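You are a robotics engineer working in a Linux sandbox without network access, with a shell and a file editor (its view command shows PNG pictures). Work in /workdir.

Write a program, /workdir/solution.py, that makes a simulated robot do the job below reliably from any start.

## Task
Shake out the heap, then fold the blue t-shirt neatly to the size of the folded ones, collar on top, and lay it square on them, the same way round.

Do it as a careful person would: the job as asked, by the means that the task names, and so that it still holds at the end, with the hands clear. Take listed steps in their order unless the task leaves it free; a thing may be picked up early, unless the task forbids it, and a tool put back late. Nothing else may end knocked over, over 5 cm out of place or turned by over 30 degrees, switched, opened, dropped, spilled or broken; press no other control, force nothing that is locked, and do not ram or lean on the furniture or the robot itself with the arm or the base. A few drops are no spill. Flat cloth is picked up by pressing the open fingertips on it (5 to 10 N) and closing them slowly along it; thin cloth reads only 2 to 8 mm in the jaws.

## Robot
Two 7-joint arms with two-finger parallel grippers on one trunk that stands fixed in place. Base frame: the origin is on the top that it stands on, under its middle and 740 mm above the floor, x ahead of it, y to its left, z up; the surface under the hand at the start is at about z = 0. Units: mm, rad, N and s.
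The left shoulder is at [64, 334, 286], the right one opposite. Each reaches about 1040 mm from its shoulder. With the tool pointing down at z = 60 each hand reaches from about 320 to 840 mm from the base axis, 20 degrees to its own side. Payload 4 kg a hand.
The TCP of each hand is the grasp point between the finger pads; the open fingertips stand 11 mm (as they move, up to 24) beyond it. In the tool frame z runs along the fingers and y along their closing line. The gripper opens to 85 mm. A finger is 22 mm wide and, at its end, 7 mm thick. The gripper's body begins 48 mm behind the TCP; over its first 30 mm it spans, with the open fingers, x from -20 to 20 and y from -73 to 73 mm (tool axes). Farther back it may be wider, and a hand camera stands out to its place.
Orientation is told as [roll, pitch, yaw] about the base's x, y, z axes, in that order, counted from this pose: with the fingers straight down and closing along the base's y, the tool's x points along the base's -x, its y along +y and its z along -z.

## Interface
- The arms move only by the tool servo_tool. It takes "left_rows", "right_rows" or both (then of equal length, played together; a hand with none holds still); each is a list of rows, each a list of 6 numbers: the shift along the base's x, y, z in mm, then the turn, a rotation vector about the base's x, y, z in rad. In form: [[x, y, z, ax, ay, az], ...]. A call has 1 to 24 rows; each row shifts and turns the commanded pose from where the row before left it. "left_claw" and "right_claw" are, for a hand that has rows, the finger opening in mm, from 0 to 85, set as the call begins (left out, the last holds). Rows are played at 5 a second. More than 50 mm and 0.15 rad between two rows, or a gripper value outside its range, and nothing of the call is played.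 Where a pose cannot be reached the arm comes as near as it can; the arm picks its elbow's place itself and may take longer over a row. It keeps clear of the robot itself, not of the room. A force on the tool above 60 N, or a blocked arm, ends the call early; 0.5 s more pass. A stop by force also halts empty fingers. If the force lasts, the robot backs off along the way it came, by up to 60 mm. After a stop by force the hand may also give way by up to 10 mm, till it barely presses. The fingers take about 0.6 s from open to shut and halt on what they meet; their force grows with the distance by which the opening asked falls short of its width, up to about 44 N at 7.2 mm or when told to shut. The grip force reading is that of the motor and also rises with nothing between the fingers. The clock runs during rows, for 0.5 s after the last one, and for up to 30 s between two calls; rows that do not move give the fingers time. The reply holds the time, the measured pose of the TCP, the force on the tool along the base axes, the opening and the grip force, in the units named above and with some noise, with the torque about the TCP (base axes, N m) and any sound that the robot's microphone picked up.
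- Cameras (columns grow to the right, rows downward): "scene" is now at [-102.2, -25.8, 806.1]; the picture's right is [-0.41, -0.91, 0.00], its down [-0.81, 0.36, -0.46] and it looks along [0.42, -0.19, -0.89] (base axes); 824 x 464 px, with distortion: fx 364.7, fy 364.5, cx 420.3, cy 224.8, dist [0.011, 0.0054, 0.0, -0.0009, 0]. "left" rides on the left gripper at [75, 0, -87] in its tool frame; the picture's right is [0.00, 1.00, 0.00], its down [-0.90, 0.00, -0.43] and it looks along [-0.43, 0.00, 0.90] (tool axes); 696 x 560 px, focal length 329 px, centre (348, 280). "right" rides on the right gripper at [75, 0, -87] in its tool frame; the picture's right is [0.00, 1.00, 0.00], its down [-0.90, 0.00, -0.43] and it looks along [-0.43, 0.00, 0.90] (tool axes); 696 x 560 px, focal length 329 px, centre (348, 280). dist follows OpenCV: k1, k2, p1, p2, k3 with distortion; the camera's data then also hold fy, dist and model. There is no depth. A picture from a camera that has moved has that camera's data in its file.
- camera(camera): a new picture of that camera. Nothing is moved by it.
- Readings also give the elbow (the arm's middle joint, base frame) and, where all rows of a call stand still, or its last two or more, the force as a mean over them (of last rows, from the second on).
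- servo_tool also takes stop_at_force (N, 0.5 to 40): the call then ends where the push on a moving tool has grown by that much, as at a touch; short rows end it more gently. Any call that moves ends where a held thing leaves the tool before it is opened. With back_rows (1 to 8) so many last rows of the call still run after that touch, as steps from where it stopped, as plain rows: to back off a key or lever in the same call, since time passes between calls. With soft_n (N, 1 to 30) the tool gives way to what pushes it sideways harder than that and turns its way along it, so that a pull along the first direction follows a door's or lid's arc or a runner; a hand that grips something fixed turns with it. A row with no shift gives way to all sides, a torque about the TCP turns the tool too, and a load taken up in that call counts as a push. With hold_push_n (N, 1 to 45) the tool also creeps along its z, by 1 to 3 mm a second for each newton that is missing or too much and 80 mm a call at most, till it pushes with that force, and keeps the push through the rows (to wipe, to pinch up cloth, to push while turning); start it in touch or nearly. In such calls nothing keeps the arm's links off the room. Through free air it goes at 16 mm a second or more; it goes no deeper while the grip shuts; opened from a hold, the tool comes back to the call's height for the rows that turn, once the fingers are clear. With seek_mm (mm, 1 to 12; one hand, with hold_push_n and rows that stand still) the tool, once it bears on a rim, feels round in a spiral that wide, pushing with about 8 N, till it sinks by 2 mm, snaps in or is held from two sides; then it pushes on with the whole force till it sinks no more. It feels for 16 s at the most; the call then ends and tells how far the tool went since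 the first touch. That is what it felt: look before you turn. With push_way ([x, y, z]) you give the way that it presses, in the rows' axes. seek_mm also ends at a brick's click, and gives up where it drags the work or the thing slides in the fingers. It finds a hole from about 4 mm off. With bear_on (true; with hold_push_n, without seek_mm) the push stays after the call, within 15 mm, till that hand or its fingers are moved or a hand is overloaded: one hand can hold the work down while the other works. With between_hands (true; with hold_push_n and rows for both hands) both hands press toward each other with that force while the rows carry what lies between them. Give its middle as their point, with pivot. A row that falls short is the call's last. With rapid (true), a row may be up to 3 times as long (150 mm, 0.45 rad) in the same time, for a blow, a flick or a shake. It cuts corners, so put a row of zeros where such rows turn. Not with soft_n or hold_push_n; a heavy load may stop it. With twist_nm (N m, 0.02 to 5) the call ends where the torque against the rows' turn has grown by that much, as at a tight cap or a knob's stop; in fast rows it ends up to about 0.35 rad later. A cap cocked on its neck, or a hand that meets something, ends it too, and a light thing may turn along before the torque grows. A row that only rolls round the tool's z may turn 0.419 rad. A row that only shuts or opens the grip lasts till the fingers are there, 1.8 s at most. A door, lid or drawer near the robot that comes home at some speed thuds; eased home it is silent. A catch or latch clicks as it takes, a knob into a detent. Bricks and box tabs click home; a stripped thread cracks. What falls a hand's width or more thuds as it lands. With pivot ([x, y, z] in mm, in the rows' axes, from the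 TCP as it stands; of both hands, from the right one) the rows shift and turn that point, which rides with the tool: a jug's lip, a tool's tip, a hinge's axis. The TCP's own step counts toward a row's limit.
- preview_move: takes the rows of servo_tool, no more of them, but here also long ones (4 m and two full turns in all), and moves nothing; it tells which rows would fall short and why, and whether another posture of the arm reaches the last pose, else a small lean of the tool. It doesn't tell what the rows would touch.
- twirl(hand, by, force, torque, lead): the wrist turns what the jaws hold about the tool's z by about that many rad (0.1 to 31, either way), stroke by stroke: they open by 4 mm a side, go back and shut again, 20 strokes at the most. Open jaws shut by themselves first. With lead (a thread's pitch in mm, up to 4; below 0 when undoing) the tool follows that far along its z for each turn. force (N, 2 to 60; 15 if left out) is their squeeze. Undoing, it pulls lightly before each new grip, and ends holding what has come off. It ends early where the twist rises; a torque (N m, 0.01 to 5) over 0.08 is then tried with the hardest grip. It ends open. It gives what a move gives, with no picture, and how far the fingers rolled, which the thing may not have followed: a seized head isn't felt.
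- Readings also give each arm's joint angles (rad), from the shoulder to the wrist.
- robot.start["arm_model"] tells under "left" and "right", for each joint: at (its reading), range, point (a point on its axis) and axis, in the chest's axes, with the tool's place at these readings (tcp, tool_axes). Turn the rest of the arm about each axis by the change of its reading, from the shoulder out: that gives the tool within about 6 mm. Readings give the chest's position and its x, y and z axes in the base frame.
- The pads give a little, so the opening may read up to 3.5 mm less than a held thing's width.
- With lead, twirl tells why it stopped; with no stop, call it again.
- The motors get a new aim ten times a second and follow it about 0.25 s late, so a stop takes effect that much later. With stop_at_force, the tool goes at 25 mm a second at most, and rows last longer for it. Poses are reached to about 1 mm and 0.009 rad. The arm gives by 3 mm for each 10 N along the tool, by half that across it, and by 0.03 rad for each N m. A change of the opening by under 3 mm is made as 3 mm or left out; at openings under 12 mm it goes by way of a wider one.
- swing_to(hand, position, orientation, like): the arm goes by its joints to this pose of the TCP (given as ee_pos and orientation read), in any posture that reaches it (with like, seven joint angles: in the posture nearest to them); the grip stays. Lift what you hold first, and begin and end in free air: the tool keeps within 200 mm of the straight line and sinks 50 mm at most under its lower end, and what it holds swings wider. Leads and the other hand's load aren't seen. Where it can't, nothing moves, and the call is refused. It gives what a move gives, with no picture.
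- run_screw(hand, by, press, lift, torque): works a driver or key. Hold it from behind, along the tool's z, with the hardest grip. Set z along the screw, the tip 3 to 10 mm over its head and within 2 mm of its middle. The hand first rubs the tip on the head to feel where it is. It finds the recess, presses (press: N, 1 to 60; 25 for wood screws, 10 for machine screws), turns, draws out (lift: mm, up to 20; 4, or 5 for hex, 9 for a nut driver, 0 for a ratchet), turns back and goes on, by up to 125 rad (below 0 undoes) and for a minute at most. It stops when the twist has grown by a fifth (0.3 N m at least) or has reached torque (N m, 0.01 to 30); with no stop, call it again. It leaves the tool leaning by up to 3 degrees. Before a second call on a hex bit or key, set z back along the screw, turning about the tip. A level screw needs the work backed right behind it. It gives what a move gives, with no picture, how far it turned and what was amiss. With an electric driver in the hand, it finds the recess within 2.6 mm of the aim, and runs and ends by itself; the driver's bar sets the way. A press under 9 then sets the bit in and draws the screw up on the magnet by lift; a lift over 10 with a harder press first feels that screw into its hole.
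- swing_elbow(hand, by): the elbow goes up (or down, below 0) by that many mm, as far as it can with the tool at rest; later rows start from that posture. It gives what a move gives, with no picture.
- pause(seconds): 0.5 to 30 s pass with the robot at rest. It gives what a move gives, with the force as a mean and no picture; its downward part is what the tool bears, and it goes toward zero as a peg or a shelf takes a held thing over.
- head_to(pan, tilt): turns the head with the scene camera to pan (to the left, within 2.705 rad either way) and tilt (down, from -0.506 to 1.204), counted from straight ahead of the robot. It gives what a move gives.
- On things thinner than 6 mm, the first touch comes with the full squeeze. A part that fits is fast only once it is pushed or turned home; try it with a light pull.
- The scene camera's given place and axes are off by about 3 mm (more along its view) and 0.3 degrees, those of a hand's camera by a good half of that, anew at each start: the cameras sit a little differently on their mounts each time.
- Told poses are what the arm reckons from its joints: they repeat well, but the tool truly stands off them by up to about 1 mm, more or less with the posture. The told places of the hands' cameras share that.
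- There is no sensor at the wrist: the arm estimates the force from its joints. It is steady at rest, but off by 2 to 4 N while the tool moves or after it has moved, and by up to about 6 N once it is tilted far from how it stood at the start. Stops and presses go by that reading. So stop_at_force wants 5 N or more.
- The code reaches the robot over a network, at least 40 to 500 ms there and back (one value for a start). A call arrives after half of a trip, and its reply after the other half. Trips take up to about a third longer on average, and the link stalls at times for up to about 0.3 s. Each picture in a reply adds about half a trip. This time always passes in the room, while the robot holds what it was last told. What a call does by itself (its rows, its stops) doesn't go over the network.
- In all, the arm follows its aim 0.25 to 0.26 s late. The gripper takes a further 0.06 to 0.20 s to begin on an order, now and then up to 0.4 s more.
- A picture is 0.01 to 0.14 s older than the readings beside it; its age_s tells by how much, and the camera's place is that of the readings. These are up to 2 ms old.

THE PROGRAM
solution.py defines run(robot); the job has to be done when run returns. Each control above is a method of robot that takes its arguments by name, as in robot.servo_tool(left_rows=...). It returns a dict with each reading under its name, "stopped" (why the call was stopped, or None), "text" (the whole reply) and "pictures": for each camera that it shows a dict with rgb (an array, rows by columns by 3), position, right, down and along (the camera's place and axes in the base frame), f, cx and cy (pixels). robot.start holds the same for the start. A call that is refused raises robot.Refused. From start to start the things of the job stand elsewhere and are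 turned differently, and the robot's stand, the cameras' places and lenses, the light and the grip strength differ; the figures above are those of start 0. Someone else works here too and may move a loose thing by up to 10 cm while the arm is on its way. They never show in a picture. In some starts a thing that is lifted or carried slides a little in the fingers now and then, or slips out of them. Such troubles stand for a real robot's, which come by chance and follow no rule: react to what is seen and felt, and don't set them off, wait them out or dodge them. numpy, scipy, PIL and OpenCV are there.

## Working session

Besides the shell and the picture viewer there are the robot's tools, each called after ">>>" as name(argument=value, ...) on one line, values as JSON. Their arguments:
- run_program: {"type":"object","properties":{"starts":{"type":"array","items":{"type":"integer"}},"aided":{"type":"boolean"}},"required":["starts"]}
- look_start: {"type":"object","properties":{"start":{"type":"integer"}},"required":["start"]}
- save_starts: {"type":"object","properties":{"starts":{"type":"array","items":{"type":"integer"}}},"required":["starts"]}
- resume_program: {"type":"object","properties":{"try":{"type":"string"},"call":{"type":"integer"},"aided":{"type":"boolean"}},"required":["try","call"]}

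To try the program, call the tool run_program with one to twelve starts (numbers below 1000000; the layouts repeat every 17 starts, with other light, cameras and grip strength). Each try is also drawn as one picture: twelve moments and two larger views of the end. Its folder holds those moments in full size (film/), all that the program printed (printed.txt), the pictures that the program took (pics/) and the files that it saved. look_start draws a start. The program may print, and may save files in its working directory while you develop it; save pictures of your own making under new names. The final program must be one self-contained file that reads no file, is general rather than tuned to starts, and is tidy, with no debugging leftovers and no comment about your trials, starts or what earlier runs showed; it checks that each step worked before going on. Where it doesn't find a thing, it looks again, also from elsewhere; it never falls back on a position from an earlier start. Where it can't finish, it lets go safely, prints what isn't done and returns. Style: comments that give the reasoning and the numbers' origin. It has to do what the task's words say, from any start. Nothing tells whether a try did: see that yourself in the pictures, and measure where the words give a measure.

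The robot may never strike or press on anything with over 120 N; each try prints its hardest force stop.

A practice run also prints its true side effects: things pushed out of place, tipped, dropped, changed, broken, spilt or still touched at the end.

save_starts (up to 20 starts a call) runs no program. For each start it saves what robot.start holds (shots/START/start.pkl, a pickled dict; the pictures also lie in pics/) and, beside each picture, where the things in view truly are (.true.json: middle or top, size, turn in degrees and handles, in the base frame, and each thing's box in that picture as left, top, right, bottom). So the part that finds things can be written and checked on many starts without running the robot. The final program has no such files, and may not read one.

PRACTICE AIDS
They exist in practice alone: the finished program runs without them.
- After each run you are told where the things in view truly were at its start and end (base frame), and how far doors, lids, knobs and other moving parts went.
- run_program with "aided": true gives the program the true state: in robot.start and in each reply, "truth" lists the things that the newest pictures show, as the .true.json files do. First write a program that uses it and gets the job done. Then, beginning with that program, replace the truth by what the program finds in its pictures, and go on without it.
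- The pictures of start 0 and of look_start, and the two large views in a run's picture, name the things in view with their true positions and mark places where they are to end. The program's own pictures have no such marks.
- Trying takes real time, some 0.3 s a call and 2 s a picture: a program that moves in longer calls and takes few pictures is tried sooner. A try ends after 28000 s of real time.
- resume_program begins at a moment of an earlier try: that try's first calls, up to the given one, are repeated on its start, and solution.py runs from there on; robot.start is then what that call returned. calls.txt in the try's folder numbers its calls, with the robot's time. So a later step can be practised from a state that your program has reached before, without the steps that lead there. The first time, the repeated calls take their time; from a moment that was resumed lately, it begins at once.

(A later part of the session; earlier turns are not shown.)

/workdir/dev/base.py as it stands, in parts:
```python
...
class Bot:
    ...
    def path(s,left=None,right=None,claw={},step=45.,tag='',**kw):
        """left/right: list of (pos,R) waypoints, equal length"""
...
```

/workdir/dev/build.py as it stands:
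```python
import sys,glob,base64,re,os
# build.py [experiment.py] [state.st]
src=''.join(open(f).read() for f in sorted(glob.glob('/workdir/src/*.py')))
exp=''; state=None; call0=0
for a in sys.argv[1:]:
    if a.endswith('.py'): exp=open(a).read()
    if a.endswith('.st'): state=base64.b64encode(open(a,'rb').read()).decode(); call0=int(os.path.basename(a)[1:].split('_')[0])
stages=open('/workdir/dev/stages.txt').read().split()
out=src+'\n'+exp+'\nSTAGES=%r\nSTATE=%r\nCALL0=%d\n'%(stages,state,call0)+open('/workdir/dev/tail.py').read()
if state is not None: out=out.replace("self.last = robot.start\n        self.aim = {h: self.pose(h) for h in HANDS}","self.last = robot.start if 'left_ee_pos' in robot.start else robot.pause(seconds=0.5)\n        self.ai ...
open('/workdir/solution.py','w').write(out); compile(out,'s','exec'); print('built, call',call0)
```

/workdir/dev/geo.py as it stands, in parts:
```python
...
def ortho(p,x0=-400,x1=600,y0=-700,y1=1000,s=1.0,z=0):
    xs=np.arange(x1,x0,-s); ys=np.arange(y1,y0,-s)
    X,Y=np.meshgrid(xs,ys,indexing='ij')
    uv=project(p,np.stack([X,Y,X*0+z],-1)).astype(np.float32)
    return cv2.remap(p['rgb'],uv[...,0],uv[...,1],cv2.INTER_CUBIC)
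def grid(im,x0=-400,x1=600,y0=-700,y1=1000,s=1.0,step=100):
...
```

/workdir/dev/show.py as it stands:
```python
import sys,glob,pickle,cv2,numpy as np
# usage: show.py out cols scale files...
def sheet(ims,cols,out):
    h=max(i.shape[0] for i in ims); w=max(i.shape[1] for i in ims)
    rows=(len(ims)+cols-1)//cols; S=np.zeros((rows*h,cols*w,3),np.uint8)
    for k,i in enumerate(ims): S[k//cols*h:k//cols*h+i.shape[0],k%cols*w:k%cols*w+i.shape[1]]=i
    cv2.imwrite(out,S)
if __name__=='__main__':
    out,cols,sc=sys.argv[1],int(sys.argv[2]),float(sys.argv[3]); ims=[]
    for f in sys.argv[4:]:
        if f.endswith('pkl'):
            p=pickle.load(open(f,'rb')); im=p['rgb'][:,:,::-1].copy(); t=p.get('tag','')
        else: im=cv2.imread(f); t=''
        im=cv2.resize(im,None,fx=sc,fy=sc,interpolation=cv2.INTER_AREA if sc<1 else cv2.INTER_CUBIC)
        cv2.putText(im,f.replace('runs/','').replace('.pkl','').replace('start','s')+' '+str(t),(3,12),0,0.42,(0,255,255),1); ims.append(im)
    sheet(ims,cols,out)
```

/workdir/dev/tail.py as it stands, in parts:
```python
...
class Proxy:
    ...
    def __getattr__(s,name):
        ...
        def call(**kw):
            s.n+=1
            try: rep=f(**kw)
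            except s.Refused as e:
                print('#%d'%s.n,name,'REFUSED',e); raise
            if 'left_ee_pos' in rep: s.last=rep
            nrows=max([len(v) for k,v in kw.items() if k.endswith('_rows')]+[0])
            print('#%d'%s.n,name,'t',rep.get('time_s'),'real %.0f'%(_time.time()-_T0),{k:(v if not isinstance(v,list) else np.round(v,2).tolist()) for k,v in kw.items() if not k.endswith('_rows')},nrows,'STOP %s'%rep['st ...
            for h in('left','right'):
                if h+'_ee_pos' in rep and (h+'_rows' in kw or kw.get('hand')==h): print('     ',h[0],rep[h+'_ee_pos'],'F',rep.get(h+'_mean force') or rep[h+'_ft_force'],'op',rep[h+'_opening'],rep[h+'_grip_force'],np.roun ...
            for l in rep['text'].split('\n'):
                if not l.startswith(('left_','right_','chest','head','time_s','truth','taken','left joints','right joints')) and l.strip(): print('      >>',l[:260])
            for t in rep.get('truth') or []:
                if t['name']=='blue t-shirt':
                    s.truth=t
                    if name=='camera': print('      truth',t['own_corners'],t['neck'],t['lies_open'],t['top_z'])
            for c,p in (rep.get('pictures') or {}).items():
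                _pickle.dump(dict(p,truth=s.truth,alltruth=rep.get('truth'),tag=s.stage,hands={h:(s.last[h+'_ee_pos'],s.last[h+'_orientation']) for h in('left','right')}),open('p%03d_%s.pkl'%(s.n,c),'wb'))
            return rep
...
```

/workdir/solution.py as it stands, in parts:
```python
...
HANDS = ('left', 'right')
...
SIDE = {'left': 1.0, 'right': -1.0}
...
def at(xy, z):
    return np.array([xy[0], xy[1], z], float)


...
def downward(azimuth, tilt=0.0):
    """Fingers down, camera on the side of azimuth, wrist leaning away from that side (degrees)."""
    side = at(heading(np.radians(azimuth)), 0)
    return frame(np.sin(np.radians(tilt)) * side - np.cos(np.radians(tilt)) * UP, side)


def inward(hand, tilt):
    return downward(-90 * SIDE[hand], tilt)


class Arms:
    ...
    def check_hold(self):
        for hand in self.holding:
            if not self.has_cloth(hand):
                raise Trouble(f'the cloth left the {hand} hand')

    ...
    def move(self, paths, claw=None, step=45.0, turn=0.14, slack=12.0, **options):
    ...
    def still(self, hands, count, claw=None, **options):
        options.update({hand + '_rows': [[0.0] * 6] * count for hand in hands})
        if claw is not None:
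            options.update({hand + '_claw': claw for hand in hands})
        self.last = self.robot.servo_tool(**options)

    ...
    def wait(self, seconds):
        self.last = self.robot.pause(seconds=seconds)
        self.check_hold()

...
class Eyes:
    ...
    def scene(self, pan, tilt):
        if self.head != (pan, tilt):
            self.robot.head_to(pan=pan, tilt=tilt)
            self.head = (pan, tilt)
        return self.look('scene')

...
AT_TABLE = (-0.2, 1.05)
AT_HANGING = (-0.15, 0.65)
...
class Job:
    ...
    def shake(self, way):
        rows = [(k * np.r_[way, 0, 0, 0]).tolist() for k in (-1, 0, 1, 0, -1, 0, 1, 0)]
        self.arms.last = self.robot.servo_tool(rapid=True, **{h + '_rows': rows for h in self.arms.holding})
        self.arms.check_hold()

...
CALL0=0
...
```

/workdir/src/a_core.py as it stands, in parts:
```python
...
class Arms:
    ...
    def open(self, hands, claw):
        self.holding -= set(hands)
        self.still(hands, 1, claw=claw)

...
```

```bash
cd /workdir; for k in 1 12 10 3; do echo "######## $k"; grep -v "^#.*camera\|^#.*head_to" runs/012_start$k/log.txt | grep -B14 -m1 Traceback | cut -c1-230; done; grep -h "^tip\|^length\|^stretch\|^table" runs/012_start[05]/log.txt; python3 dev/show.py pics/a.png 4 0.58 runs/012_start1/p01[3-9]*.pkl runs/012_start12/p01[3-9]*.pkl runs/012_start10/p0[23][0-9]*.pkl
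```

```text
######## 1
      truth [[413.0, -102.0, 613.0], [454.0, -137.0, 611.0], [353.0, -178.0, 525.0], [463.0, -71.0, 536.0]] [410.0, -229.0, 562.0] 0.12 822.0
#16 servo_tool t 38.8 real 136 {'right_claw': 85} 8 
      r [510.3, -288.2, 473.8] F [0.8, -3.8, 0.5] op 85.2 0.0 [-0.9, 0.7, -0.7, 1.4, -0.9, 1.7, 1.9]
      truth [[414.0, -102.0, 613.0], [454.0, -137.0, 611.0], [354.0, -178.0, 525.0], [464.0, -72.0, 535.0]] [410.0, -228.0, 562.0] 0.12 822.0
      truth [[414.0, -102.0, 613.0], [454.0, -137.0, 611.0], [354.0, -177.0, 525.0], [464.0, -72.0, 535.0]] [411.0, -228.0, 562.0] 0.12 822.0
tip [308.  70. 131.] 123.79999999999995 spread [15.  0. 24.] 27
#19 servo_tool t 42.6 real 158 {} 10 
      r [307.8, -68.7, 145.2] F [1.0, -2.1, 0.6] op 85.2 0.1 [-0.9, 1.6, -1.1, 2.4, -1.1, 0.2, 3.1]
      truth [[414.0, -102.0, 613.0], [454.0, -137.0, 612.0], [354.0, -177.0, 525.0], [464.0, -72.0, 536.0]] [410.0, -228.0, 562.0] 0.12 822.0
tip [308.  70. 128.] 123.79999999999995 spread [15.  0. 16.] 20
#21 servo_tool t 44.6 real 168 {} 5 
      r [308.4, 73.7, 142.2] F [0.7, -2.6, 0.9] op 85.2 0.0 [-0.5, 2.0, -1.4, 2.4, -0.5, -0.5, 2.5]
#22 servo_tool t 46.0 real 176 {'right_claw': 0} 1 
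      r [307.6, 73.0, 141.4] F [0.69, -1.94, 0.88] op 0.0 31.1 [-0.5, 2.0, -1.4, 2.4, -0.5, -0.5, 2.5]
Traceback (most recent call last):
######## 12
#10 servo_tool t 31.8 real 77 {'left_claw': 0} 1 
      l [238.2, -222.2, 99.3] F [1.34, -0.17, -0.47] op 5.2 6.1 [1.1, 0.6, -0.2, 1.9, 0.2, 0.1, -0.0]
#11 servo_tool t 33.3 real 87 {} 4 
      l [238.1, -222.1, 250.2] F [-0.2, -0.8, -0.5] op 5.2 5.7 [1.0, 0.4, -0.3, 1.7, 0.1, 0.5, 0.0]
#12 servo_tool t 37.0 real 110 {} 14 
      l [400.9, -100.1, 800.1] F [0.1, 1.2, -3.6] op 5.2 5.2 [0.4, -0.0, -0.2, 1.1, -0.6, 0.8, 0.5]
#13 servo_tool t 39.9 real 127 {'rapid': True} 8 
      l [400.2, -100.0, 799.5] F [-1.7, 1.0, -2.8] op 5.2 5.8 [0.6, -0.0, -0.1, 1.1, -0.6, 0.8, 0.5]
== take_lowest @13 ['left']
      truth [[418.0, -193.0, 383.0], [450.0, -152.0, 425.0], [408.0, -85.0, 614.0], [502.0, -148.0, 515.0]] [431.0, -69.0, 722.0] 0.1 801.0
#16 servo_tool t 43.6 real 148 {'right_claw': 85} 8 
      r [510.2, -288.1, 349.0] F [2.8, -4.9, -2.2] op 85.2 0.0 [-0.9, 0.8, -0.7, 1.5, -0.8, 1.5, 2.2]
      truth [[420.0, -194.0, 383.0], [451.0, -152.0, 425.0], [408.0, -85.0, 613.0], [502.0, -147.0, 515.0]] [431.0, -69.0, 722.0] 0.1 801.0
      truth [[420.0, -194.0, 383.0], [451.0, -152.0, 425.0], [408.0, -85.0, 613.0], [503.0, -147.0, 515.0]] [431.0, -69.0, 722.0] 0.1 801.0
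Traceback (most recent call last):
######## 10
      truth [[472.0, -129.0, 476.0], [454.0, -27.0, 299.0], [372.0, -102.0, 357.0], [386.0, -106.0, 783.0]] [347.0, -47.0, 609.0] 0.11 831.0
#32 servo_tool t 63.0 real 275 {'left_claw': 85} 4 
      l [498.6, 87.6, 317.2] F [0.9, 0.4, 0.8] op 85.2 0.0 [-0.1, 0.7, 0.1, 1.9, -1.4, 1.6, 2.5]
      truth [[473.0, -124.0, 475.0], [454.0, -26.0, 299.0], [371.0, -101.0, 356.0], [386.0, -106.0, 782.0]] [347.0, -47.0, 609.0] 0.11 830.0
      truth [[472.0, -124.0, 474.0], [454.0, -26.0, 299.0], [371.0, -101.0, 356.0], [386.0, -106.0, 782.0]] [347.0, -47.0, 609.0] 0.11 830.0
tip [ 442. -123.  281.] 267.9 spread [30. 50. 24.] 173
#35 servo_tool t 64.8 real 284 {} 3 
      l [441.8, 15.0, 289.1] F [0.7, 1.5, 0.8] op 85.2 0.1 [0.0, 0.6, 0.0, 2.1, -1.5, 1.4, 2.7]
      truth [[473.0, -124.0, 476.0], [454.0, -26.0, 299.0], [371.0, -102.0, 357.0], [386.0, -106.0, 783.0]] [347.0, -47.0, 610.0] 0.11 831.0
tip [ 442. -123.  281.] 267.9 spread [30. 50. 24.] 173
#37 servo_tool t 66.8 real 294 {} 5 
      l [442.1, -128.2, 285.2] F [0.3, 0.4, 0.6] op 85.2 0.2 [0.3, 0.7, -0.1, 2.0, -1.8, 1.2, 2.7]
#38 servo_tool t 69.0 real 302 {'left_claw': 0} 1 
      l [442.1, -127.9, 285.5] F [0.33, 0.38, 1.1] op 0.0 35.4 [0.3, 0.7, -0.1, 2.0, -1.8, 1.2, 2.7]
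Traceback (most recent call last):
######## 3
#34 servo_tool t 69.3 real 283 {} 5 
      l [447.6, -130.7, 373.4] F [0.5, -3.4, -2.0] op 85.3 0.2 [0.3, 0.5, -0.1, 1.9, -1.7, 1.2, 2.4]
#35 servo_tool t 72.0 real 296 {'left_claw': 0} 1 
      l [447.6, -130.5, 373.3] F [0.36, -3.29, -2.13] op 3.2 28.4 [0.3, 0.5, -0.1, 1.9, -1.7, 1.2, 2.4]
length 444.0
== hand_over @35 ['right', np.float64(444.0)]
#36 servo_tool t 74.9 real 318 {} 8 
      l [379.9, -99.3, 620.0] F [-0.1, -3.1, -3.1] op 3.2 28.2 [0.3, 0.1, -0.0, 1.6, -1.5, 1.2, 1.6]
      r [380.4, -409.5, 620.6] F [0.9, 1.8, 2.4] op 3.5 9.5 [-1.3, 0.8, -1.6, 0.8, -0.4, 2.0, 1.2]
#37 servo_tool t 76.4 real 329 {'right_claw': 85} 1 
      r [380.4, -409.8, 620.8] F [1.68, 0.71, 2.86] op 85.3 0.1 [-1.3, 0.8, -1.6, 0.8, -0.4, 2.1, 1.2]
#38 servo_tool t 77.8 real 336 {} 3 
      r [385.5, -425.8, 621.0] F [2.2, 2.1, 1.1] op 85.3 0.1 [-1.2, 0.9, -2.0, 0.7, 0.0, 2.1, 0.9]
      >> right hand out of reach, approached as far as the arm can: row 1 (row 1: joint 6 at its end (1 is at the shoulder); short by 15.0 mm and 0.0 rad)
Traceback (most recent call last):
table 558.0 -428.0 fill [np.float64(0.912206013190013), np.float64(0.7729458547546266)] [(array([378.2, 308.9]), array([257.6, 222.2]), np.float64(0.15264933104808834)), (array([ 237.4, -207.3]), array([180.7, 186. ]), np.float64(1.0062268817755735))]
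tip [ 497. -166.  390.] 376.20000000000005 spread [25. 50. 20.] 148
tip [ 367. -130.  506.] 496.20000000000005 spread [60. 70. 20.] 343
length 304.0
tip [395. -98. 317.] 303.9 spread [55. 80. 20.] 535
tip [ 393. -102.  318.] 303.9 spread [50. 75. 20.] 473
length 496.0
stretch 446.6020152216064 1.0972556915539449
stretch 458.10223749726435 0.6114552719899636
stretch 470.5015302844402 -0.26353929326563685
stretch 483.0017598311625 0.8539449539803528
stretch 494.1017202965398 0.9202883149911629
stretch 506.40226105340406 0.5197868309947349
stretch 518.1012063294197 0.4567518410103599
table 562.0 -428.0 fill [np.float64(0.9149350823487848), np.float64(0.7627763871784156)] [(array([377.9, 254.3]), array([259.2, 218.8]), np.float64(0.188221506623413)), (array([ 254.3, -196.4]), array([162.5, 244.1]), np.float64(0.6358384321089882))]
tip [ 498. -218.  472.] 459.70000000000005 spread [35. 65. 24.] 215
tip [465. -80. 525.] 511.70000000000005 spread [55. 55. 20.] 515
length 288.0
tip [405. -32. 333.] 320.5 spread [50. 55. 24.] 324
tip [403. -34. 334.] 320.5 spread [45. 55. 24.] 286
length 480.0
stretch 432.20487040291437 0.7475095812872181
stretch 444.4073469239679 0.44312161850764453
stretch 456.702671330046 0.5022871802327706
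stretch 467.60156116078144 0.3042275935302281
stretch 480.502539015144 1.104787322500872
stretch 492.30370707521587 0.7045840788791262
stretch 504.10373932356424 0.7485894008994765
```

View /workdir/pics/a.png

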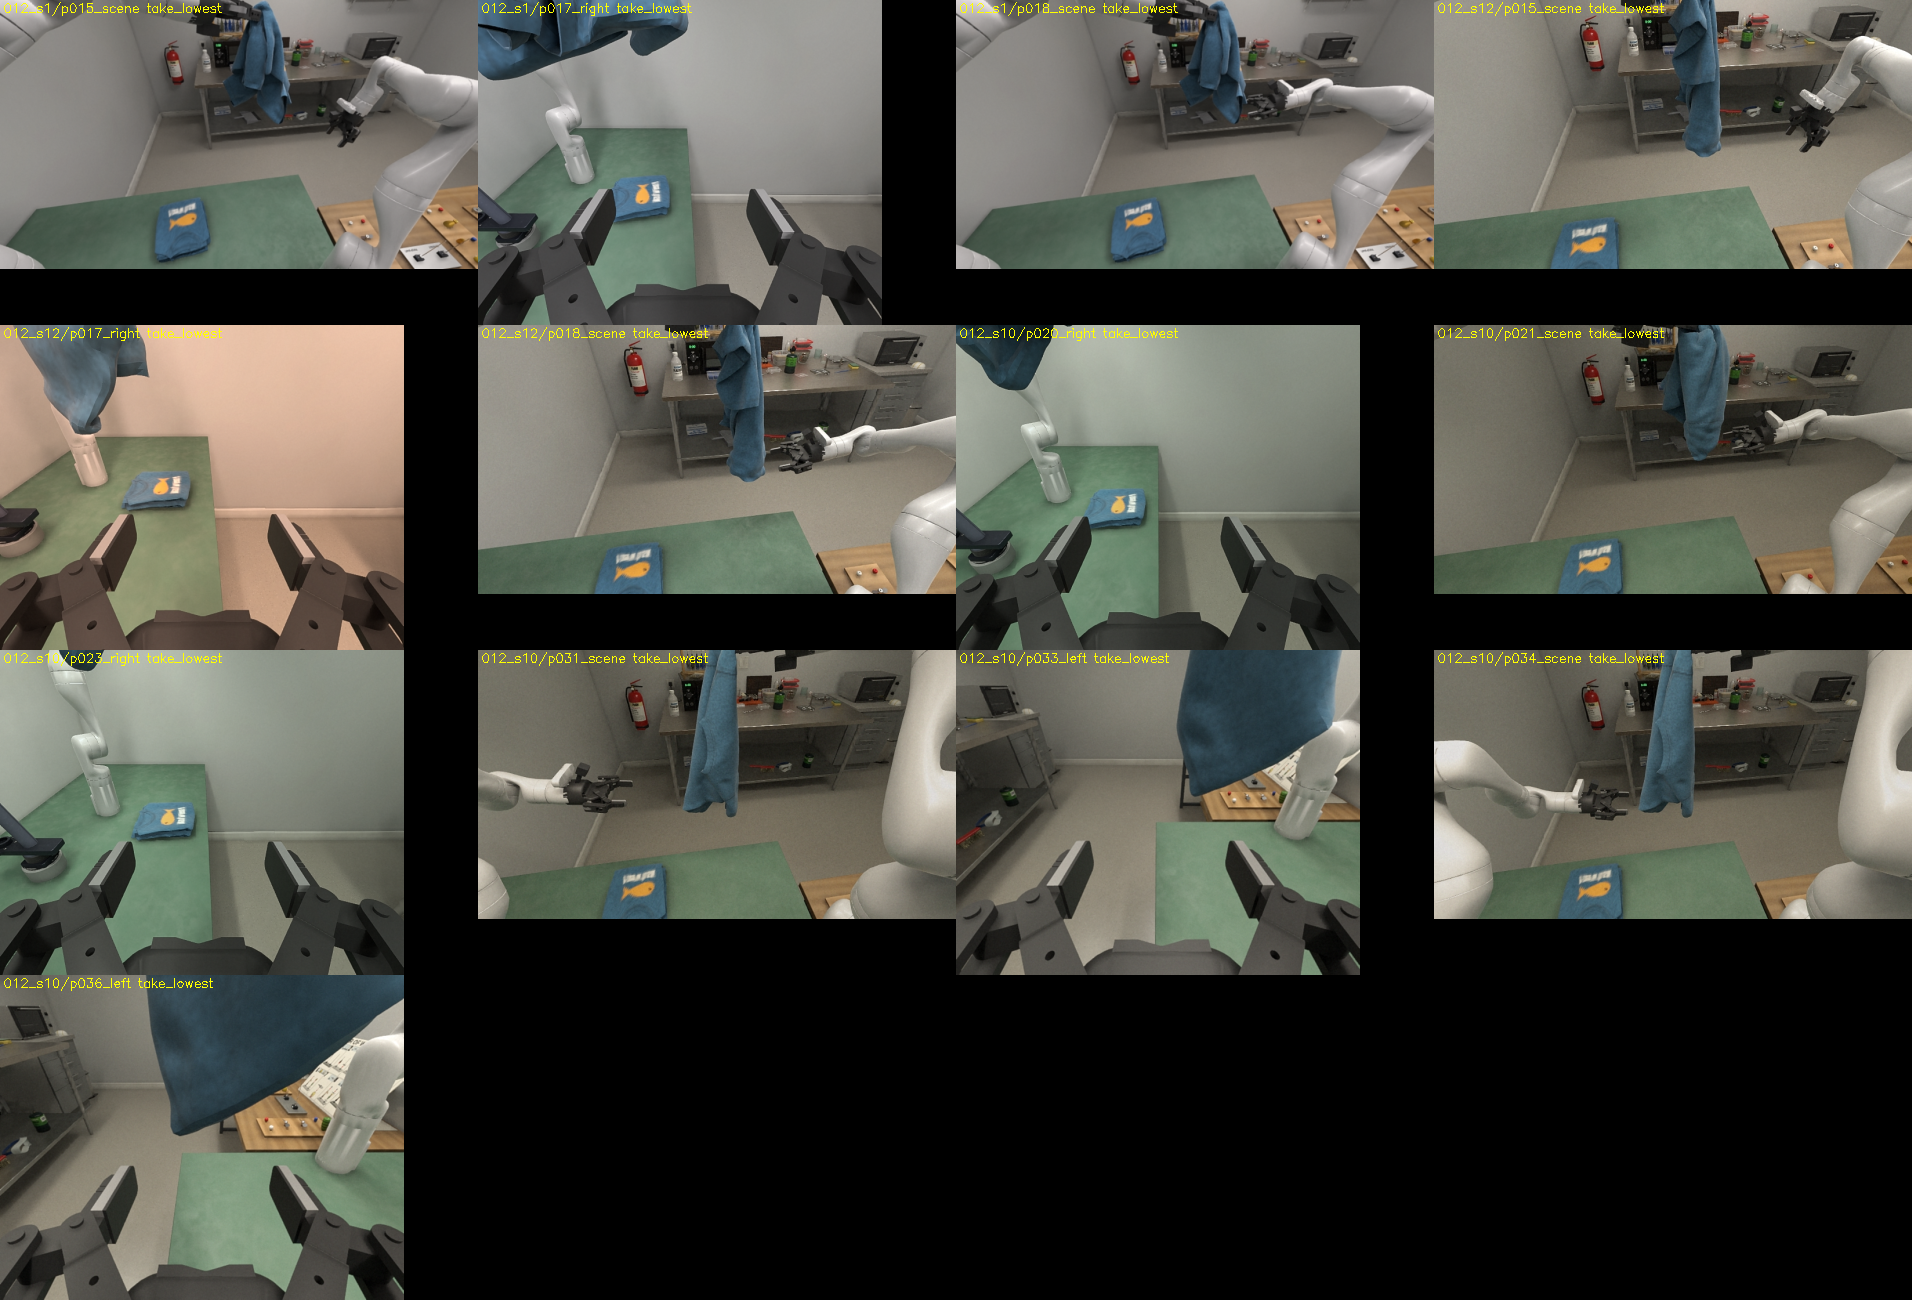

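```bash
cd /workdir; ls runs/012_start0/*.pkl runs/012_start5/*.pkl | tr '\n' ' '; python3 dev/show.py pics/a.png 4 0.58 shots/12/pics/000_right.png runs/012_start12/p002*.pkl runs/012_start12/p004*.pkl runs/012_start12/p006*.pkl runs/012_start0/p0[45][0-9]*.pkl runs/012_start5/p0[45][0-9]*.pkl runs/012_start3/p006*.pkl
```

```text
runs/012_start0/p002_left.pkl runs/012_start0/p004_right.pkl runs/012_start0/p006_scene.pkl runs/012_start0/p007_scene.pkl runs/012_start0/p018_scene.pkl runs/012_start0/p020_right.pkl runs/012_start0/p021_scene.pkl runs/012_start0/p023_right.pkl runs/012_start0/p031_scene.pkl runs/012_start0/p033_left.pkl runs/012_start0/p034_scene.pkl runs/012_start0/p036_left.pkl runs/012_start0/p050_scene.pkl runs/012_start0/p056_scene.pkl runs/012_start5/p002_left.pkl runs/012_start5/p004_right.pkl runs/012_start5/p006_scene.pkl runs/012_start5/p007_scene.pkl runs/012_start5/p015_scene.pkl runs/012_start5/p017_right.pkl runs/012_start5/p018_scene.pkl runs/012_start5/p020_right.pkl runs/012_start5/p028_scene.pkl runs/012_start5/p030_left.pkl runs/012_start5/p031_scene.pkl runs/012_start5/p033_left.pkl runs/012_start5/p047_scene.pkl runs/012_start5/p053_scene.pkl 
```

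View /workdir/pics/a.png

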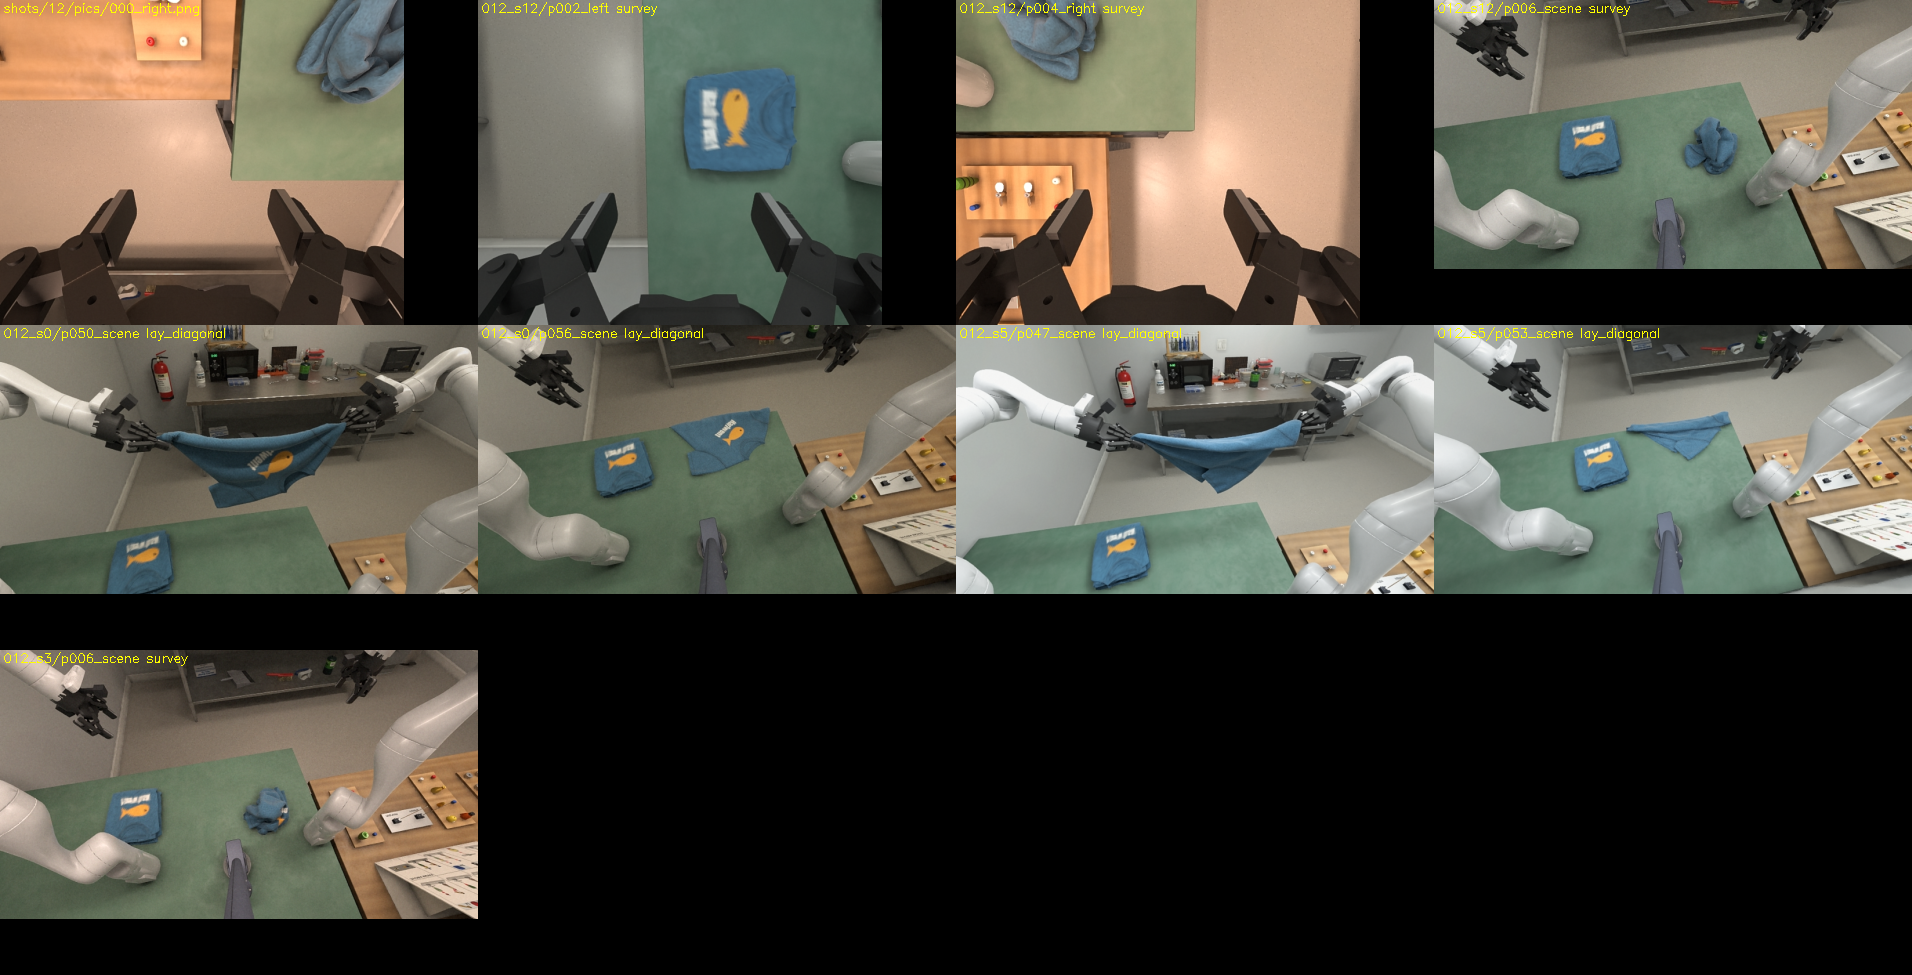

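```bash
cd /workdir; cat > dev/top.py <<'E'
import sys,pickle,cv2,numpy as np
sys.path.insert(0,'/workdir/dev')
from geo import *
from show import sheet
# top.py out cols scale files  (ortho views of the work area); env BOX
import os
x0,x1,y0,y1=map(float,os.environ.get('BOX','50,620,-480,200').split(','))
z=float(os.environ.get('Z',2))
out,cols,s=sys.argv[1],int(sys.argv[2]),float(sys.argv[3]); ims=[]
for f in sys.argv[4:]:
    p=pickle.load(open(f,'rb')); im=ortho(p,x0,x1,y0,y1,s,z)
    im=np.clip(im.astype(float)*float(os.environ.get('GAIN',1.4)),0,255).astype(np.uint8)
    im=grid(im,int(x0),int(x1),int(y0),int(y1),s)[:,:,::-1].copy()
    t=p.get('truth')
    if t:
        for k,c in enumerate(t['own_corners']+[t['neck']]):
            q=(int((y1-c[1])/s),int((x1-c[0])/s)); cv2.circle(im,q,2,(255,0,255),-1); cv2.putText(im,'0123N'[k],(q[0]+3,q[1]),0,0.4,(255,0,255),1)
    cv2.putText(im,f.replace('runs/','').replace('.pkl','').replace('start','s')+' '+str(t['lies_open'] if t else ''),(3,im.shape[0]-5),0,0.42,(0,255,255),1); ims.append(im)
sheet(ims,cols,out)
E
python3 dev/top.py pics/a.png 2 0.8 runs/012_start0/p056_scene.pkl runs/012_start5/p053_scene.pkl; tail -32 runs/012_start0/log.txt | cut -c1-200
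```

```text
stretch 494.1017202965398 0.9202883149911629
#46 servo_tool t 96.6 real 451 {} 4 
      l [421.2, 131.2, 519.8] F [2.72, 0.83, -0.83] op 3.5 15.9 [-0.0, 0.1, 0.2, 1.5, -1.0, 1.7, 1.8]
      r [419.7, -375.2, 519.6] F [-2.82, -1.28, 0.84] op 3.1 44.1 [-1.1, 0.5, -0.7, 1.2, -0.7, 2.0, 1.8]
stretch 506.40226105340406 0.5197868309947349
#47 servo_tool t 98.2 real 457 {} 4 
      l [420.8, 136.8, 519.8] F [1.57, 1.81, 0.67] op 3.5 15.9 [-0.1, 0.1, 0.2, 1.5, -1.0, 1.7, 1.8]
      r [419.7, -381.3, 519.6] F [-2.36, -0.43, -0.28] op 3.1 43.6 [-1.1, 0.5, -0.7, 1.1, -0.7, 2.0, 1.8]
stretch 518.1012063294197 0.4567518410103599
#48 servo_tool t 99.2 real 461 {} 1 
      l [420.4, 130.6, 520.1] F [3.2, 1.0, -0.9] op 3.5 16.4 [-0.0, 0.1, 0.2, 1.5, -1.0, 1.7, 1.8]
      r [420.0, -373.8, 519.2] F [-2.5, -0.8, 0.2] op 3.1 44.1 [-1.1, 0.5, -0.7, 1.2, -0.7, 2.0, 1.8]
#49 servo_tool t 101.6 real 474 {'rapid': True} 8 
      l [420.3, 130.5, 520.1] F [3.2, 0.8, -0.8] op 3.5 16.0 [-0.1, 0.1, 0.2, 1.5, -1.0, 1.7, 1.8]
      r [419.9, -374.2, 519.5] F [-1.4, -0.2, 0.0] op 3.1 44.5 [-1.1, 0.5, -0.6, 1.2, -0.7, 2.0, 1.8]
#50 camera t None real 478 {'camera': 'scene'} 0 
      truth [[455.0, -57.0, 325.0], [420.0, 124.0, 514.0], [425.0, -5.0, 225.0], [421.0, -375.0, 498.0]] [408.0, -269.0, 335.0] 0.16 553.0
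#51 servo_tool t 107.9 real 514 {} 19 
      l [543.3, 130.6, 45.0] F [3.1, 0.3, 0.3] op 3.5 16.2 [0.0, 0.9, 0.1, 1.7, -1.2, 1.0, 2.5]
      r [541.8, -374.5, 46.0] F [-1.8, -0.9, 0.1] op 3.1 43.9 [-0.9, 1.2, -0.8, 1.5, 0.0, 1.0, 2.0]
#52 servo_tool t 109.7 real 526 {'left_claw': 60, 'right_claw': 60} 1 
      l [543.4, 130.7, 45.1] F [3.15, 0.54, 0.43] op 60.8 0.0 [0.0, 0.9, 0.1, 1.7, -1.2, 1.0, 2.5]
      r [542.0, -374.5, 45.8] F [-2.09, -1.01, 0.15] op 60.5 0.2 [-0.9, 1.2, -0.8, 1.5, 0.0, 1.0, 2.0]
#53 servo_tool t 111.8 real 537 {} 3 
      l [543.3, 200.5, 130.4] F [3.5, 1.6, 0.1] op 60.8 0.1 [-0.1, 0.8, 0.2, 1.7, -1.0, 1.2, 2.4]
      r [542.9, -443.5, 130.1] F [-2.0, -1.7, 0.9] op 60.5 0.2 [-1.0, 1.1, -0.8, 1.3, -0.0, 1.3, 2.0]
#54 servo_tool t 114.0 real 540 {} 6 
      l [470.2, 328.6, 330.1] F [1.6, 0.2, 0.8] op 60.8 0.0 [0.0, 0.3, 0.4, 1.5, -0.4, 1.5, 2.0]
      r [468.7, -499.4, 330.0] F [-1.1, -0.6, 0.1] op 60.5 0.0 [-1.1, 0.6, -0.8, 1.2, 0.1, 1.6, 1.8]
#55 head_to t 115.5 real 542 {'pan': -0.2, 'tilt': 1.05} 0 
#56 camera t None real 543 {'camera': 'scene'} 0 
      truth [[395.0, -42.0, 2.0], [560.0, 125.0, -100.0], [281.0, 23.0, 10.0], [553.0, -392.0, 1.0]] [355.0, -254.0, 2.0] 0.6 23.0
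```

View /workdir/pics/a.png

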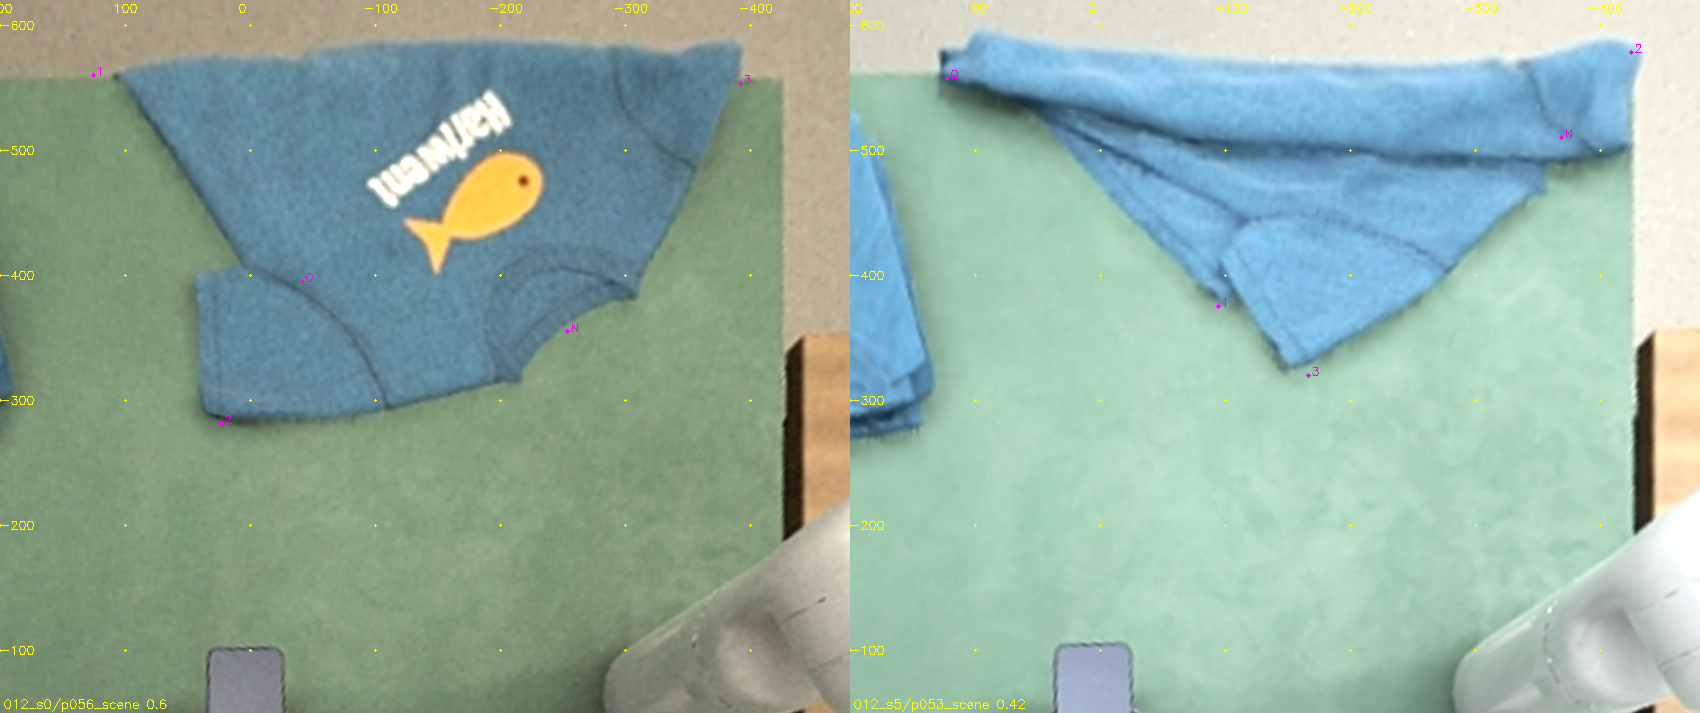

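```bash
cd /workdir; cat > dev/x1.py <<'E'
def pinch(job,T,op=40,push=6,z0=22):
    a=job.arms
    a.move({h:[(at(p,90),R),(at(p,z0),R)] for h,(p,R) in T.items()},claw=op)
    a.still(list(T),5,hold_push_n=push)
    a.still(list(T),5,claw=0,hold_push_n=push)
    a.holding|=set(T); a.check_hold()
def experiment(job):
    a,e=job.arms,job.eyes
    job.far=558.; job.right=-428.
    pinch(job,{'left':([315,-121],downward(-55,15)),'right':([470,-330],downward(125,15))})
    y=-170
    def both(st,span): return {h:[([x,y+SIDE[h]*span/2,z],inward(h,t)) for x,z,t in st] for h in HANDS}
    a.move({'left':[([330,-121,120],None)],'right':[([480,-320,120],None)]})
    a.move(both([(450,350,30),(430,600,50)],250))
    e.scene(*AT_HANGING)
    a.move(both([(430,600,50)],268))
    job.shake([0,0,70]); job.shake([70,0,0])
    a.wait(1.5)
    e.scene(*AT_HANGING)
    a.move(both([(300,600,50)],268))
    a.move(both([(180,520,40),(200,440,40),(600,40,30)],268),slack=100)
    e.scene(*AT_TABLE)
E
python3 dev/build.py dev/x1.py; sed -i 's/^CALL0=0/CALL0=55/' solution.py
```

```text
built, call 0
```

>>> resume_program(try="runs/012_start0", call=55, aided=true)

```text
start 0: the program ran to its end; ended at 154 s after 16 calls; force stops 0; side effects: shop tee is still touched; picture: runs/013_start0/film.png
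truly, at the start (base frame, mm): blue t-shirt middle [231.0, -206.0, 36.0], its own corners (two of the hem, then the upper outer ends) [[226.0, -132.0, 1.0], [256.0, -178.0, 2.0], [241.0, -306.0, 1.0], [162.0, -161.0, 5.0]], the middle of its top edge [223.0, -239.0, 52.0], 17% lying open; white bead middle [245.0, -540.0, 23.0], turned 90.0 degrees; red bead middle [245.0, -600.0, 23.0], turned 90.0 degrees; lure propeller middle [183.0, -570.0, 26.0], turned 90.0 degrees; lure parts board middle [150.0, -570.0, 14.0], turned 90.0 degrees; striped lure body middle [57.0, -540.0, 36.0], turned 90.0 degrees
truly, at the end (base frame, mm): blue t-shirt middle [452.0, -170.0, 7.0], its own corners (two of the hem, then the upper outer ends) [[210.0, -322.0, 2.0], [250.0, -74.0, 2.0], [515.0, 46.0, 9.0], [520.0, -380.0, 1.0]], the middle of its top edge [565.0, -175.0, 14.0], 72% lying open; folded blue t-shirt middle [368.0, 295.0, 10.0], turned 98.0 degrees; folded blue t-shirt middle [379.0, 307.0, 31.0], turned 100.0 degrees; white bead middle [245.0, -540.0, 23.0], turned 90.0 degrees
calls 71 t 153.7 real 803
```

```bash
cd /workdir; cut -c1-200 runs/013_start0/log.txt; python3 dev/show.py pics/a.png 2 1.0 runs/013_start0/p*.pkl runs/013_start0/film/$(ls runs/013_start0/film | tail -1)
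```

```text
#56 servo_tool t 119.2 real 517 {'left_claw': 40, 'right_claw': 40} 14 
      l [316.1, -123.5, 26.0] F [2.4, 0.9, 6.4] op 41.0 0.4 [1.2, 0.7, 0.2, 1.9, -0.4, 0.3, 0.3]
      r [472.1, -330.1, 25.7] F [0.5, -1.1, 11.4] op 40.6 0.9 [-0.6, 0.9, -0.7, 1.8, 0.5, 0.8, 1.9]
#57 servo_tool t 120.9 real 525 {'hold_push_n': 6} 5 
      l [316.2, -123.0, 26.0] F [2.12, 1.71, 6.13] op 40.2 0.6 [1.2, 0.7, 0.2, 1.9, -0.4, 0.3, 0.2]
      r [471.0, -330.6, 25.7] F [0.69, -0.47, 6.81] op 40.6 0.5 [-0.6, 0.9, -0.7, 1.8, 0.5, 0.8, 1.9]
#58 servo_tool t 127.5 real 575 {'hold_push_n': 6, 'left_claw': 0, 'right_claw': 0} 5 
      l [316.5, -123.0, 27.8] F [3.96, 0.19, 6.58] op 3.9 10.1 [1.2, 0.7, 0.2, 1.9, -0.4, 0.3, 0.2]
      r [471.9, -330.4, 28.0] F [1.77, -0.71, 5.9] op 3.9 12.9 [-0.6, 0.9, -0.7, 1.8, 0.5, 0.8, 1.9]
#59 servo_tool t 128.9 real 588 {} 3 
      l [328.0, -118.4, 117.4] F [2.1, 0.8, -0.7] op 3.9 9.1 [1.3, 0.6, 0.3, 1.8, -0.3, 0.5, 0.2]
      r [479.5, -321.0, 118.2] F [-0.2, 0.8, -0.4] op 3.9 11.8 [-0.6, 0.8, -0.8, 1.7, 0.4, 1.0, 1.9]
#60 servo_tool t 132.5 real 615 {} 13 
      l [430.8, -45.4, 599.7] F [2.7, 1.6, 0.0] op 3.9 8.5 [0.4, 0.2, 0.0, 1.0, -0.8, 1.5, 1.1]
      r [428.7, -295.9, 599.5] F [-2.8, -1.7, -1.2] op 3.5 10.5 [-1.0, 0.4, -1.0, 0.9, -0.5, 2.0, 1.3]
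#61 head_to t 134.1 real 623 {'pan': -0.15, 'tilt': 0.65} 0 
#62 camera t None real 627 {'camera': 'scene'} 0 
      truth [[420.0, -299.0, 172.0], [479.0, -80.0, 168.0], [412.0, -9.0, 455.0], [463.0, -344.0, 462.0]] [394.0, -172.0, 553.0] 0.13 602.0
#63 servo_tool t 135.5 real 634 {} 1 
      l [430.6, -36.6, 598.6] F [2.5, 1.6, -0.6] op 3.9 8.4 [0.3, 0.2, 0.0, 1.0, -0.8, 1.5, 1.1]
      r [429.4, -304.7, 598.8] F [-0.8, -0.2, 0.0] op 3.5 11.3 [-1.0, 0.5, -1.0, 0.9, -0.5, 2.0, 1.4]
#64 servo_tool t 138.3 real 657 {'rapid': True} 8 
      l [430.4, -36.2, 599.5] F [2.7, 1.4, 0.1] op 3.9 9.1 [0.4, 0.2, 0.1, 1.0, -0.8, 1.5, 1.1]
      r [429.5, -305.0, 599.0] F [-2.7, 0.0, 0.2] op 3.5 11.0 [-1.0, 0.5, -1.1, 0.9, -0.5, 2.0, 1.3]
#65 servo_tool t 141.9 real 686 {'rapid': True} 8 
      l [430.3, -36.6, 599.1] F [3.2, 0.4, -0.2] op 3.9 8.9 [0.4, 0.2, 0.1, 1.0, -0.8, 1.5, 1.1]
      r [429.0, -304.8, 599.1] F [-1.1, -1.8, -0.6] op 3.5 11.1 [-1.1, 0.6, -1.4, 0.9, -0.3, 1.9, 1.2]
#66 pause t 144.2 real 700 {'seconds': 1.5} 0 
#67 camera t None real 702 {'camera': 'scene'} 0 
      truth [[413.0, -311.0, 170.0], [479.0, -51.0, 167.0], [415.0, 7.0, 457.0], [439.0, -354.0, 458.0]] [394.0, -173.0, 568.0] 0.12 606.0
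#68 servo_tool t 146.8 real 725 {} 3 
      l [301.4, -36.7, 598.9] F [2.4, 1.8, -1.6] op 3.9 9.3 [0.5, -0.1, -0.0, 1.3, -0.8, 1.4, 1.0]
      r [298.9, -305.4, 599.4] F [-1.2, -2.6, 0.4] op 3.5 11.5 [-1.7, 0.5, -1.8, 1.2, -0.5, 1.9, 1.3]
#69 servo_tool t 152.1 real 777 {} 19 
      l [601.1, -37.1, 40.2] F [2.2, 0.6, 0.4] op 3.9 8.9 [0.4, 1.0, -0.0, 1.3, -0.7, 0.8, 1.7]
      r [599.6, -305.6, 39.7] F [-0.8, -0.7, 1.4] op 3.5 11.1 [-0.7, 1.1, -0.8, 1.4, 0.3, 0.9, 1.6]
#70 head_to t 153.7 real 798 {'pan': -0.2, 'tilt': 1.05} 0 
#71 camera t None real 803 {'camera': 'scene'} 0 
      truth [[210.0, -322.0, 2.0], [250.0, -74.0, 2.0], [515.0, 46.0, 9.0], [520.0, -380.0, 1.0]] [565.0, -175.0, 14.0] 0.72 46.0
```

View /workdir/pics/a.png

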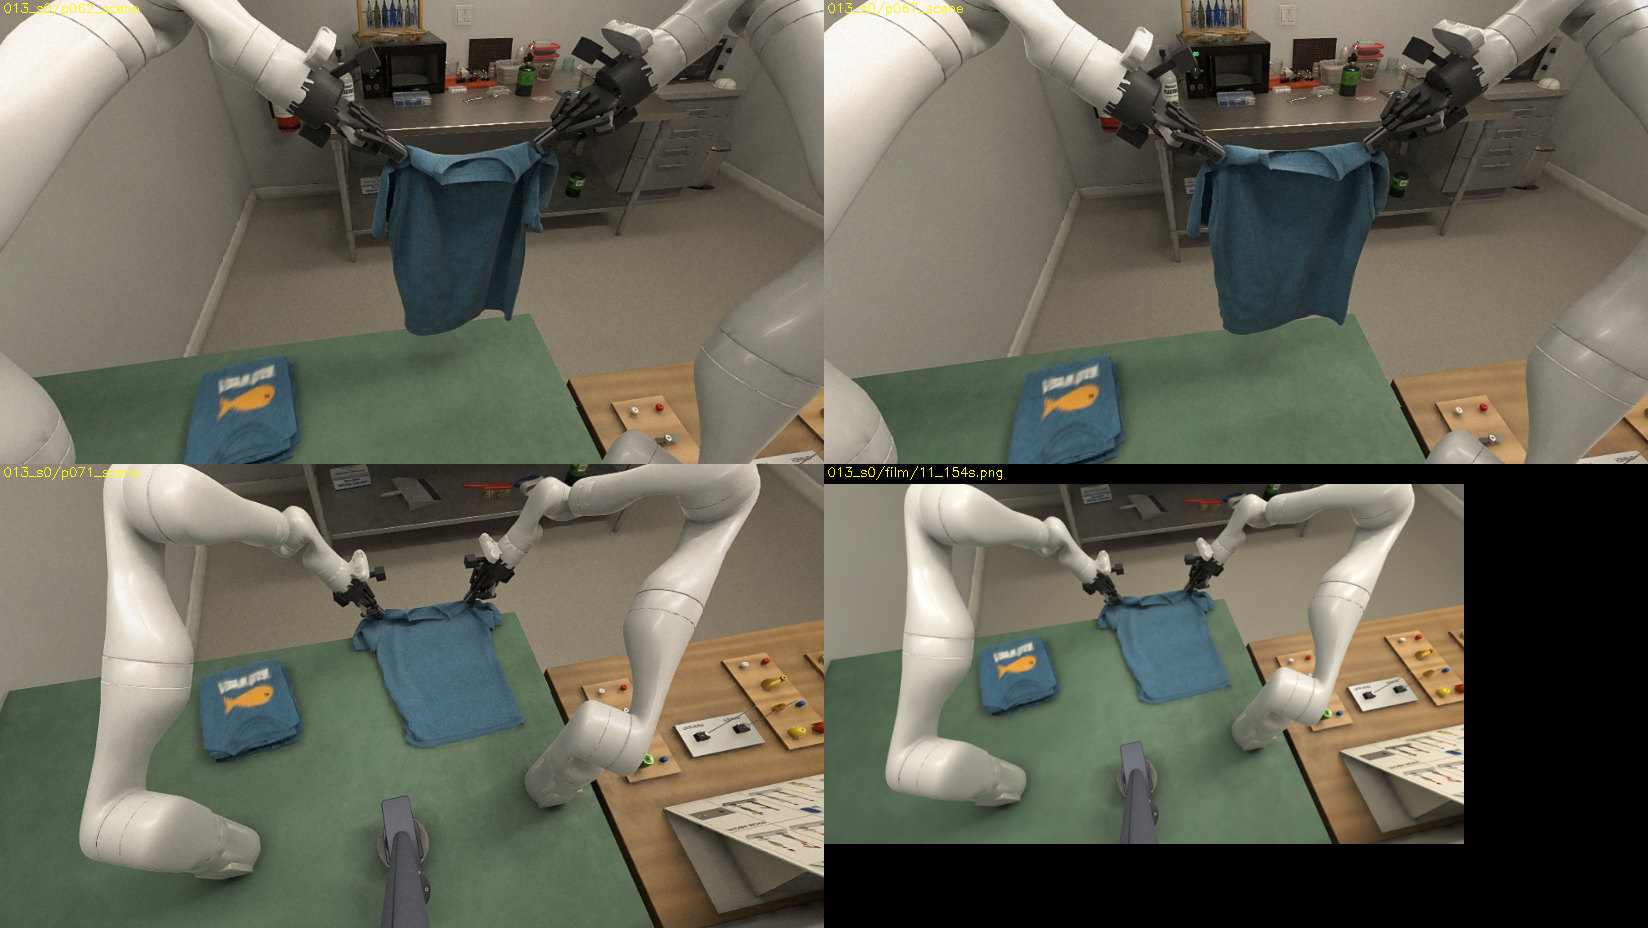

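```bash
cd /workdir; cat > dev/xlib.py <<'E'
def pinch(job,T,op=40,push=6,z0=22,check=True):
    a=job.arms
    a.move({h:[(at(p,90),R),(at(p,z0),R)] for h,(p,R) in T.items()},claw=op)
    a.still(list(T),4,hold_push_n=push)
    a.still(list(T),3,claw=0,hold_push_n=push)
    a.holding|=set(T)
    if check: a.check_hold()
def rz(d): return Rotation.from_rotvec([0,0,np.radians(d)]).as_matrix()
E
cat > dev/x2.py <<'E'
def experiment(job):
    a,e=job.arms,job.eyes
    job.far=558.; job.right=-428.; a.holding=set(HANDS)
    y=-170
    def both(st,span): return {h:[([x,y+SIDE[h]*span/2,z],rz(SIDE[h]*tw)@inward(h,t)) for x,z,t,tw in st] for h in HANDS}
    a.move(both([(430,560,45,45)],266)); e.scene(*AT_HANGING)
    a.move(both([(430,560,45,90)],266),slack=50); e.scene(*AT_HANGING)
    job.shake([70,0,0])
    e.scene(*AT_HANGING)
    a.move(both([(330,540,35,90),(200,490,15,90),(210,440,15,90),(570,60,15,90)],266),slack=100)
    e.scene(*AT_TABLE)
E
cat > dev/b.sh <<'E'
#!/bin/bash
# b.sh exp.py call0
cat /workdir/dev/xlib.py $1 > /tmp/exp.py; python3 /workdir/dev/build.py /tmp/exp.py $3; [ -n "$2" ] && sed -i "s/^CALL0=.*/CALL0=$2/" /workdir/solution.py; true
E
chmod +x dev/b.sh; dev/b.sh dev/x2.py 60
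```

```text
built, call 0
```

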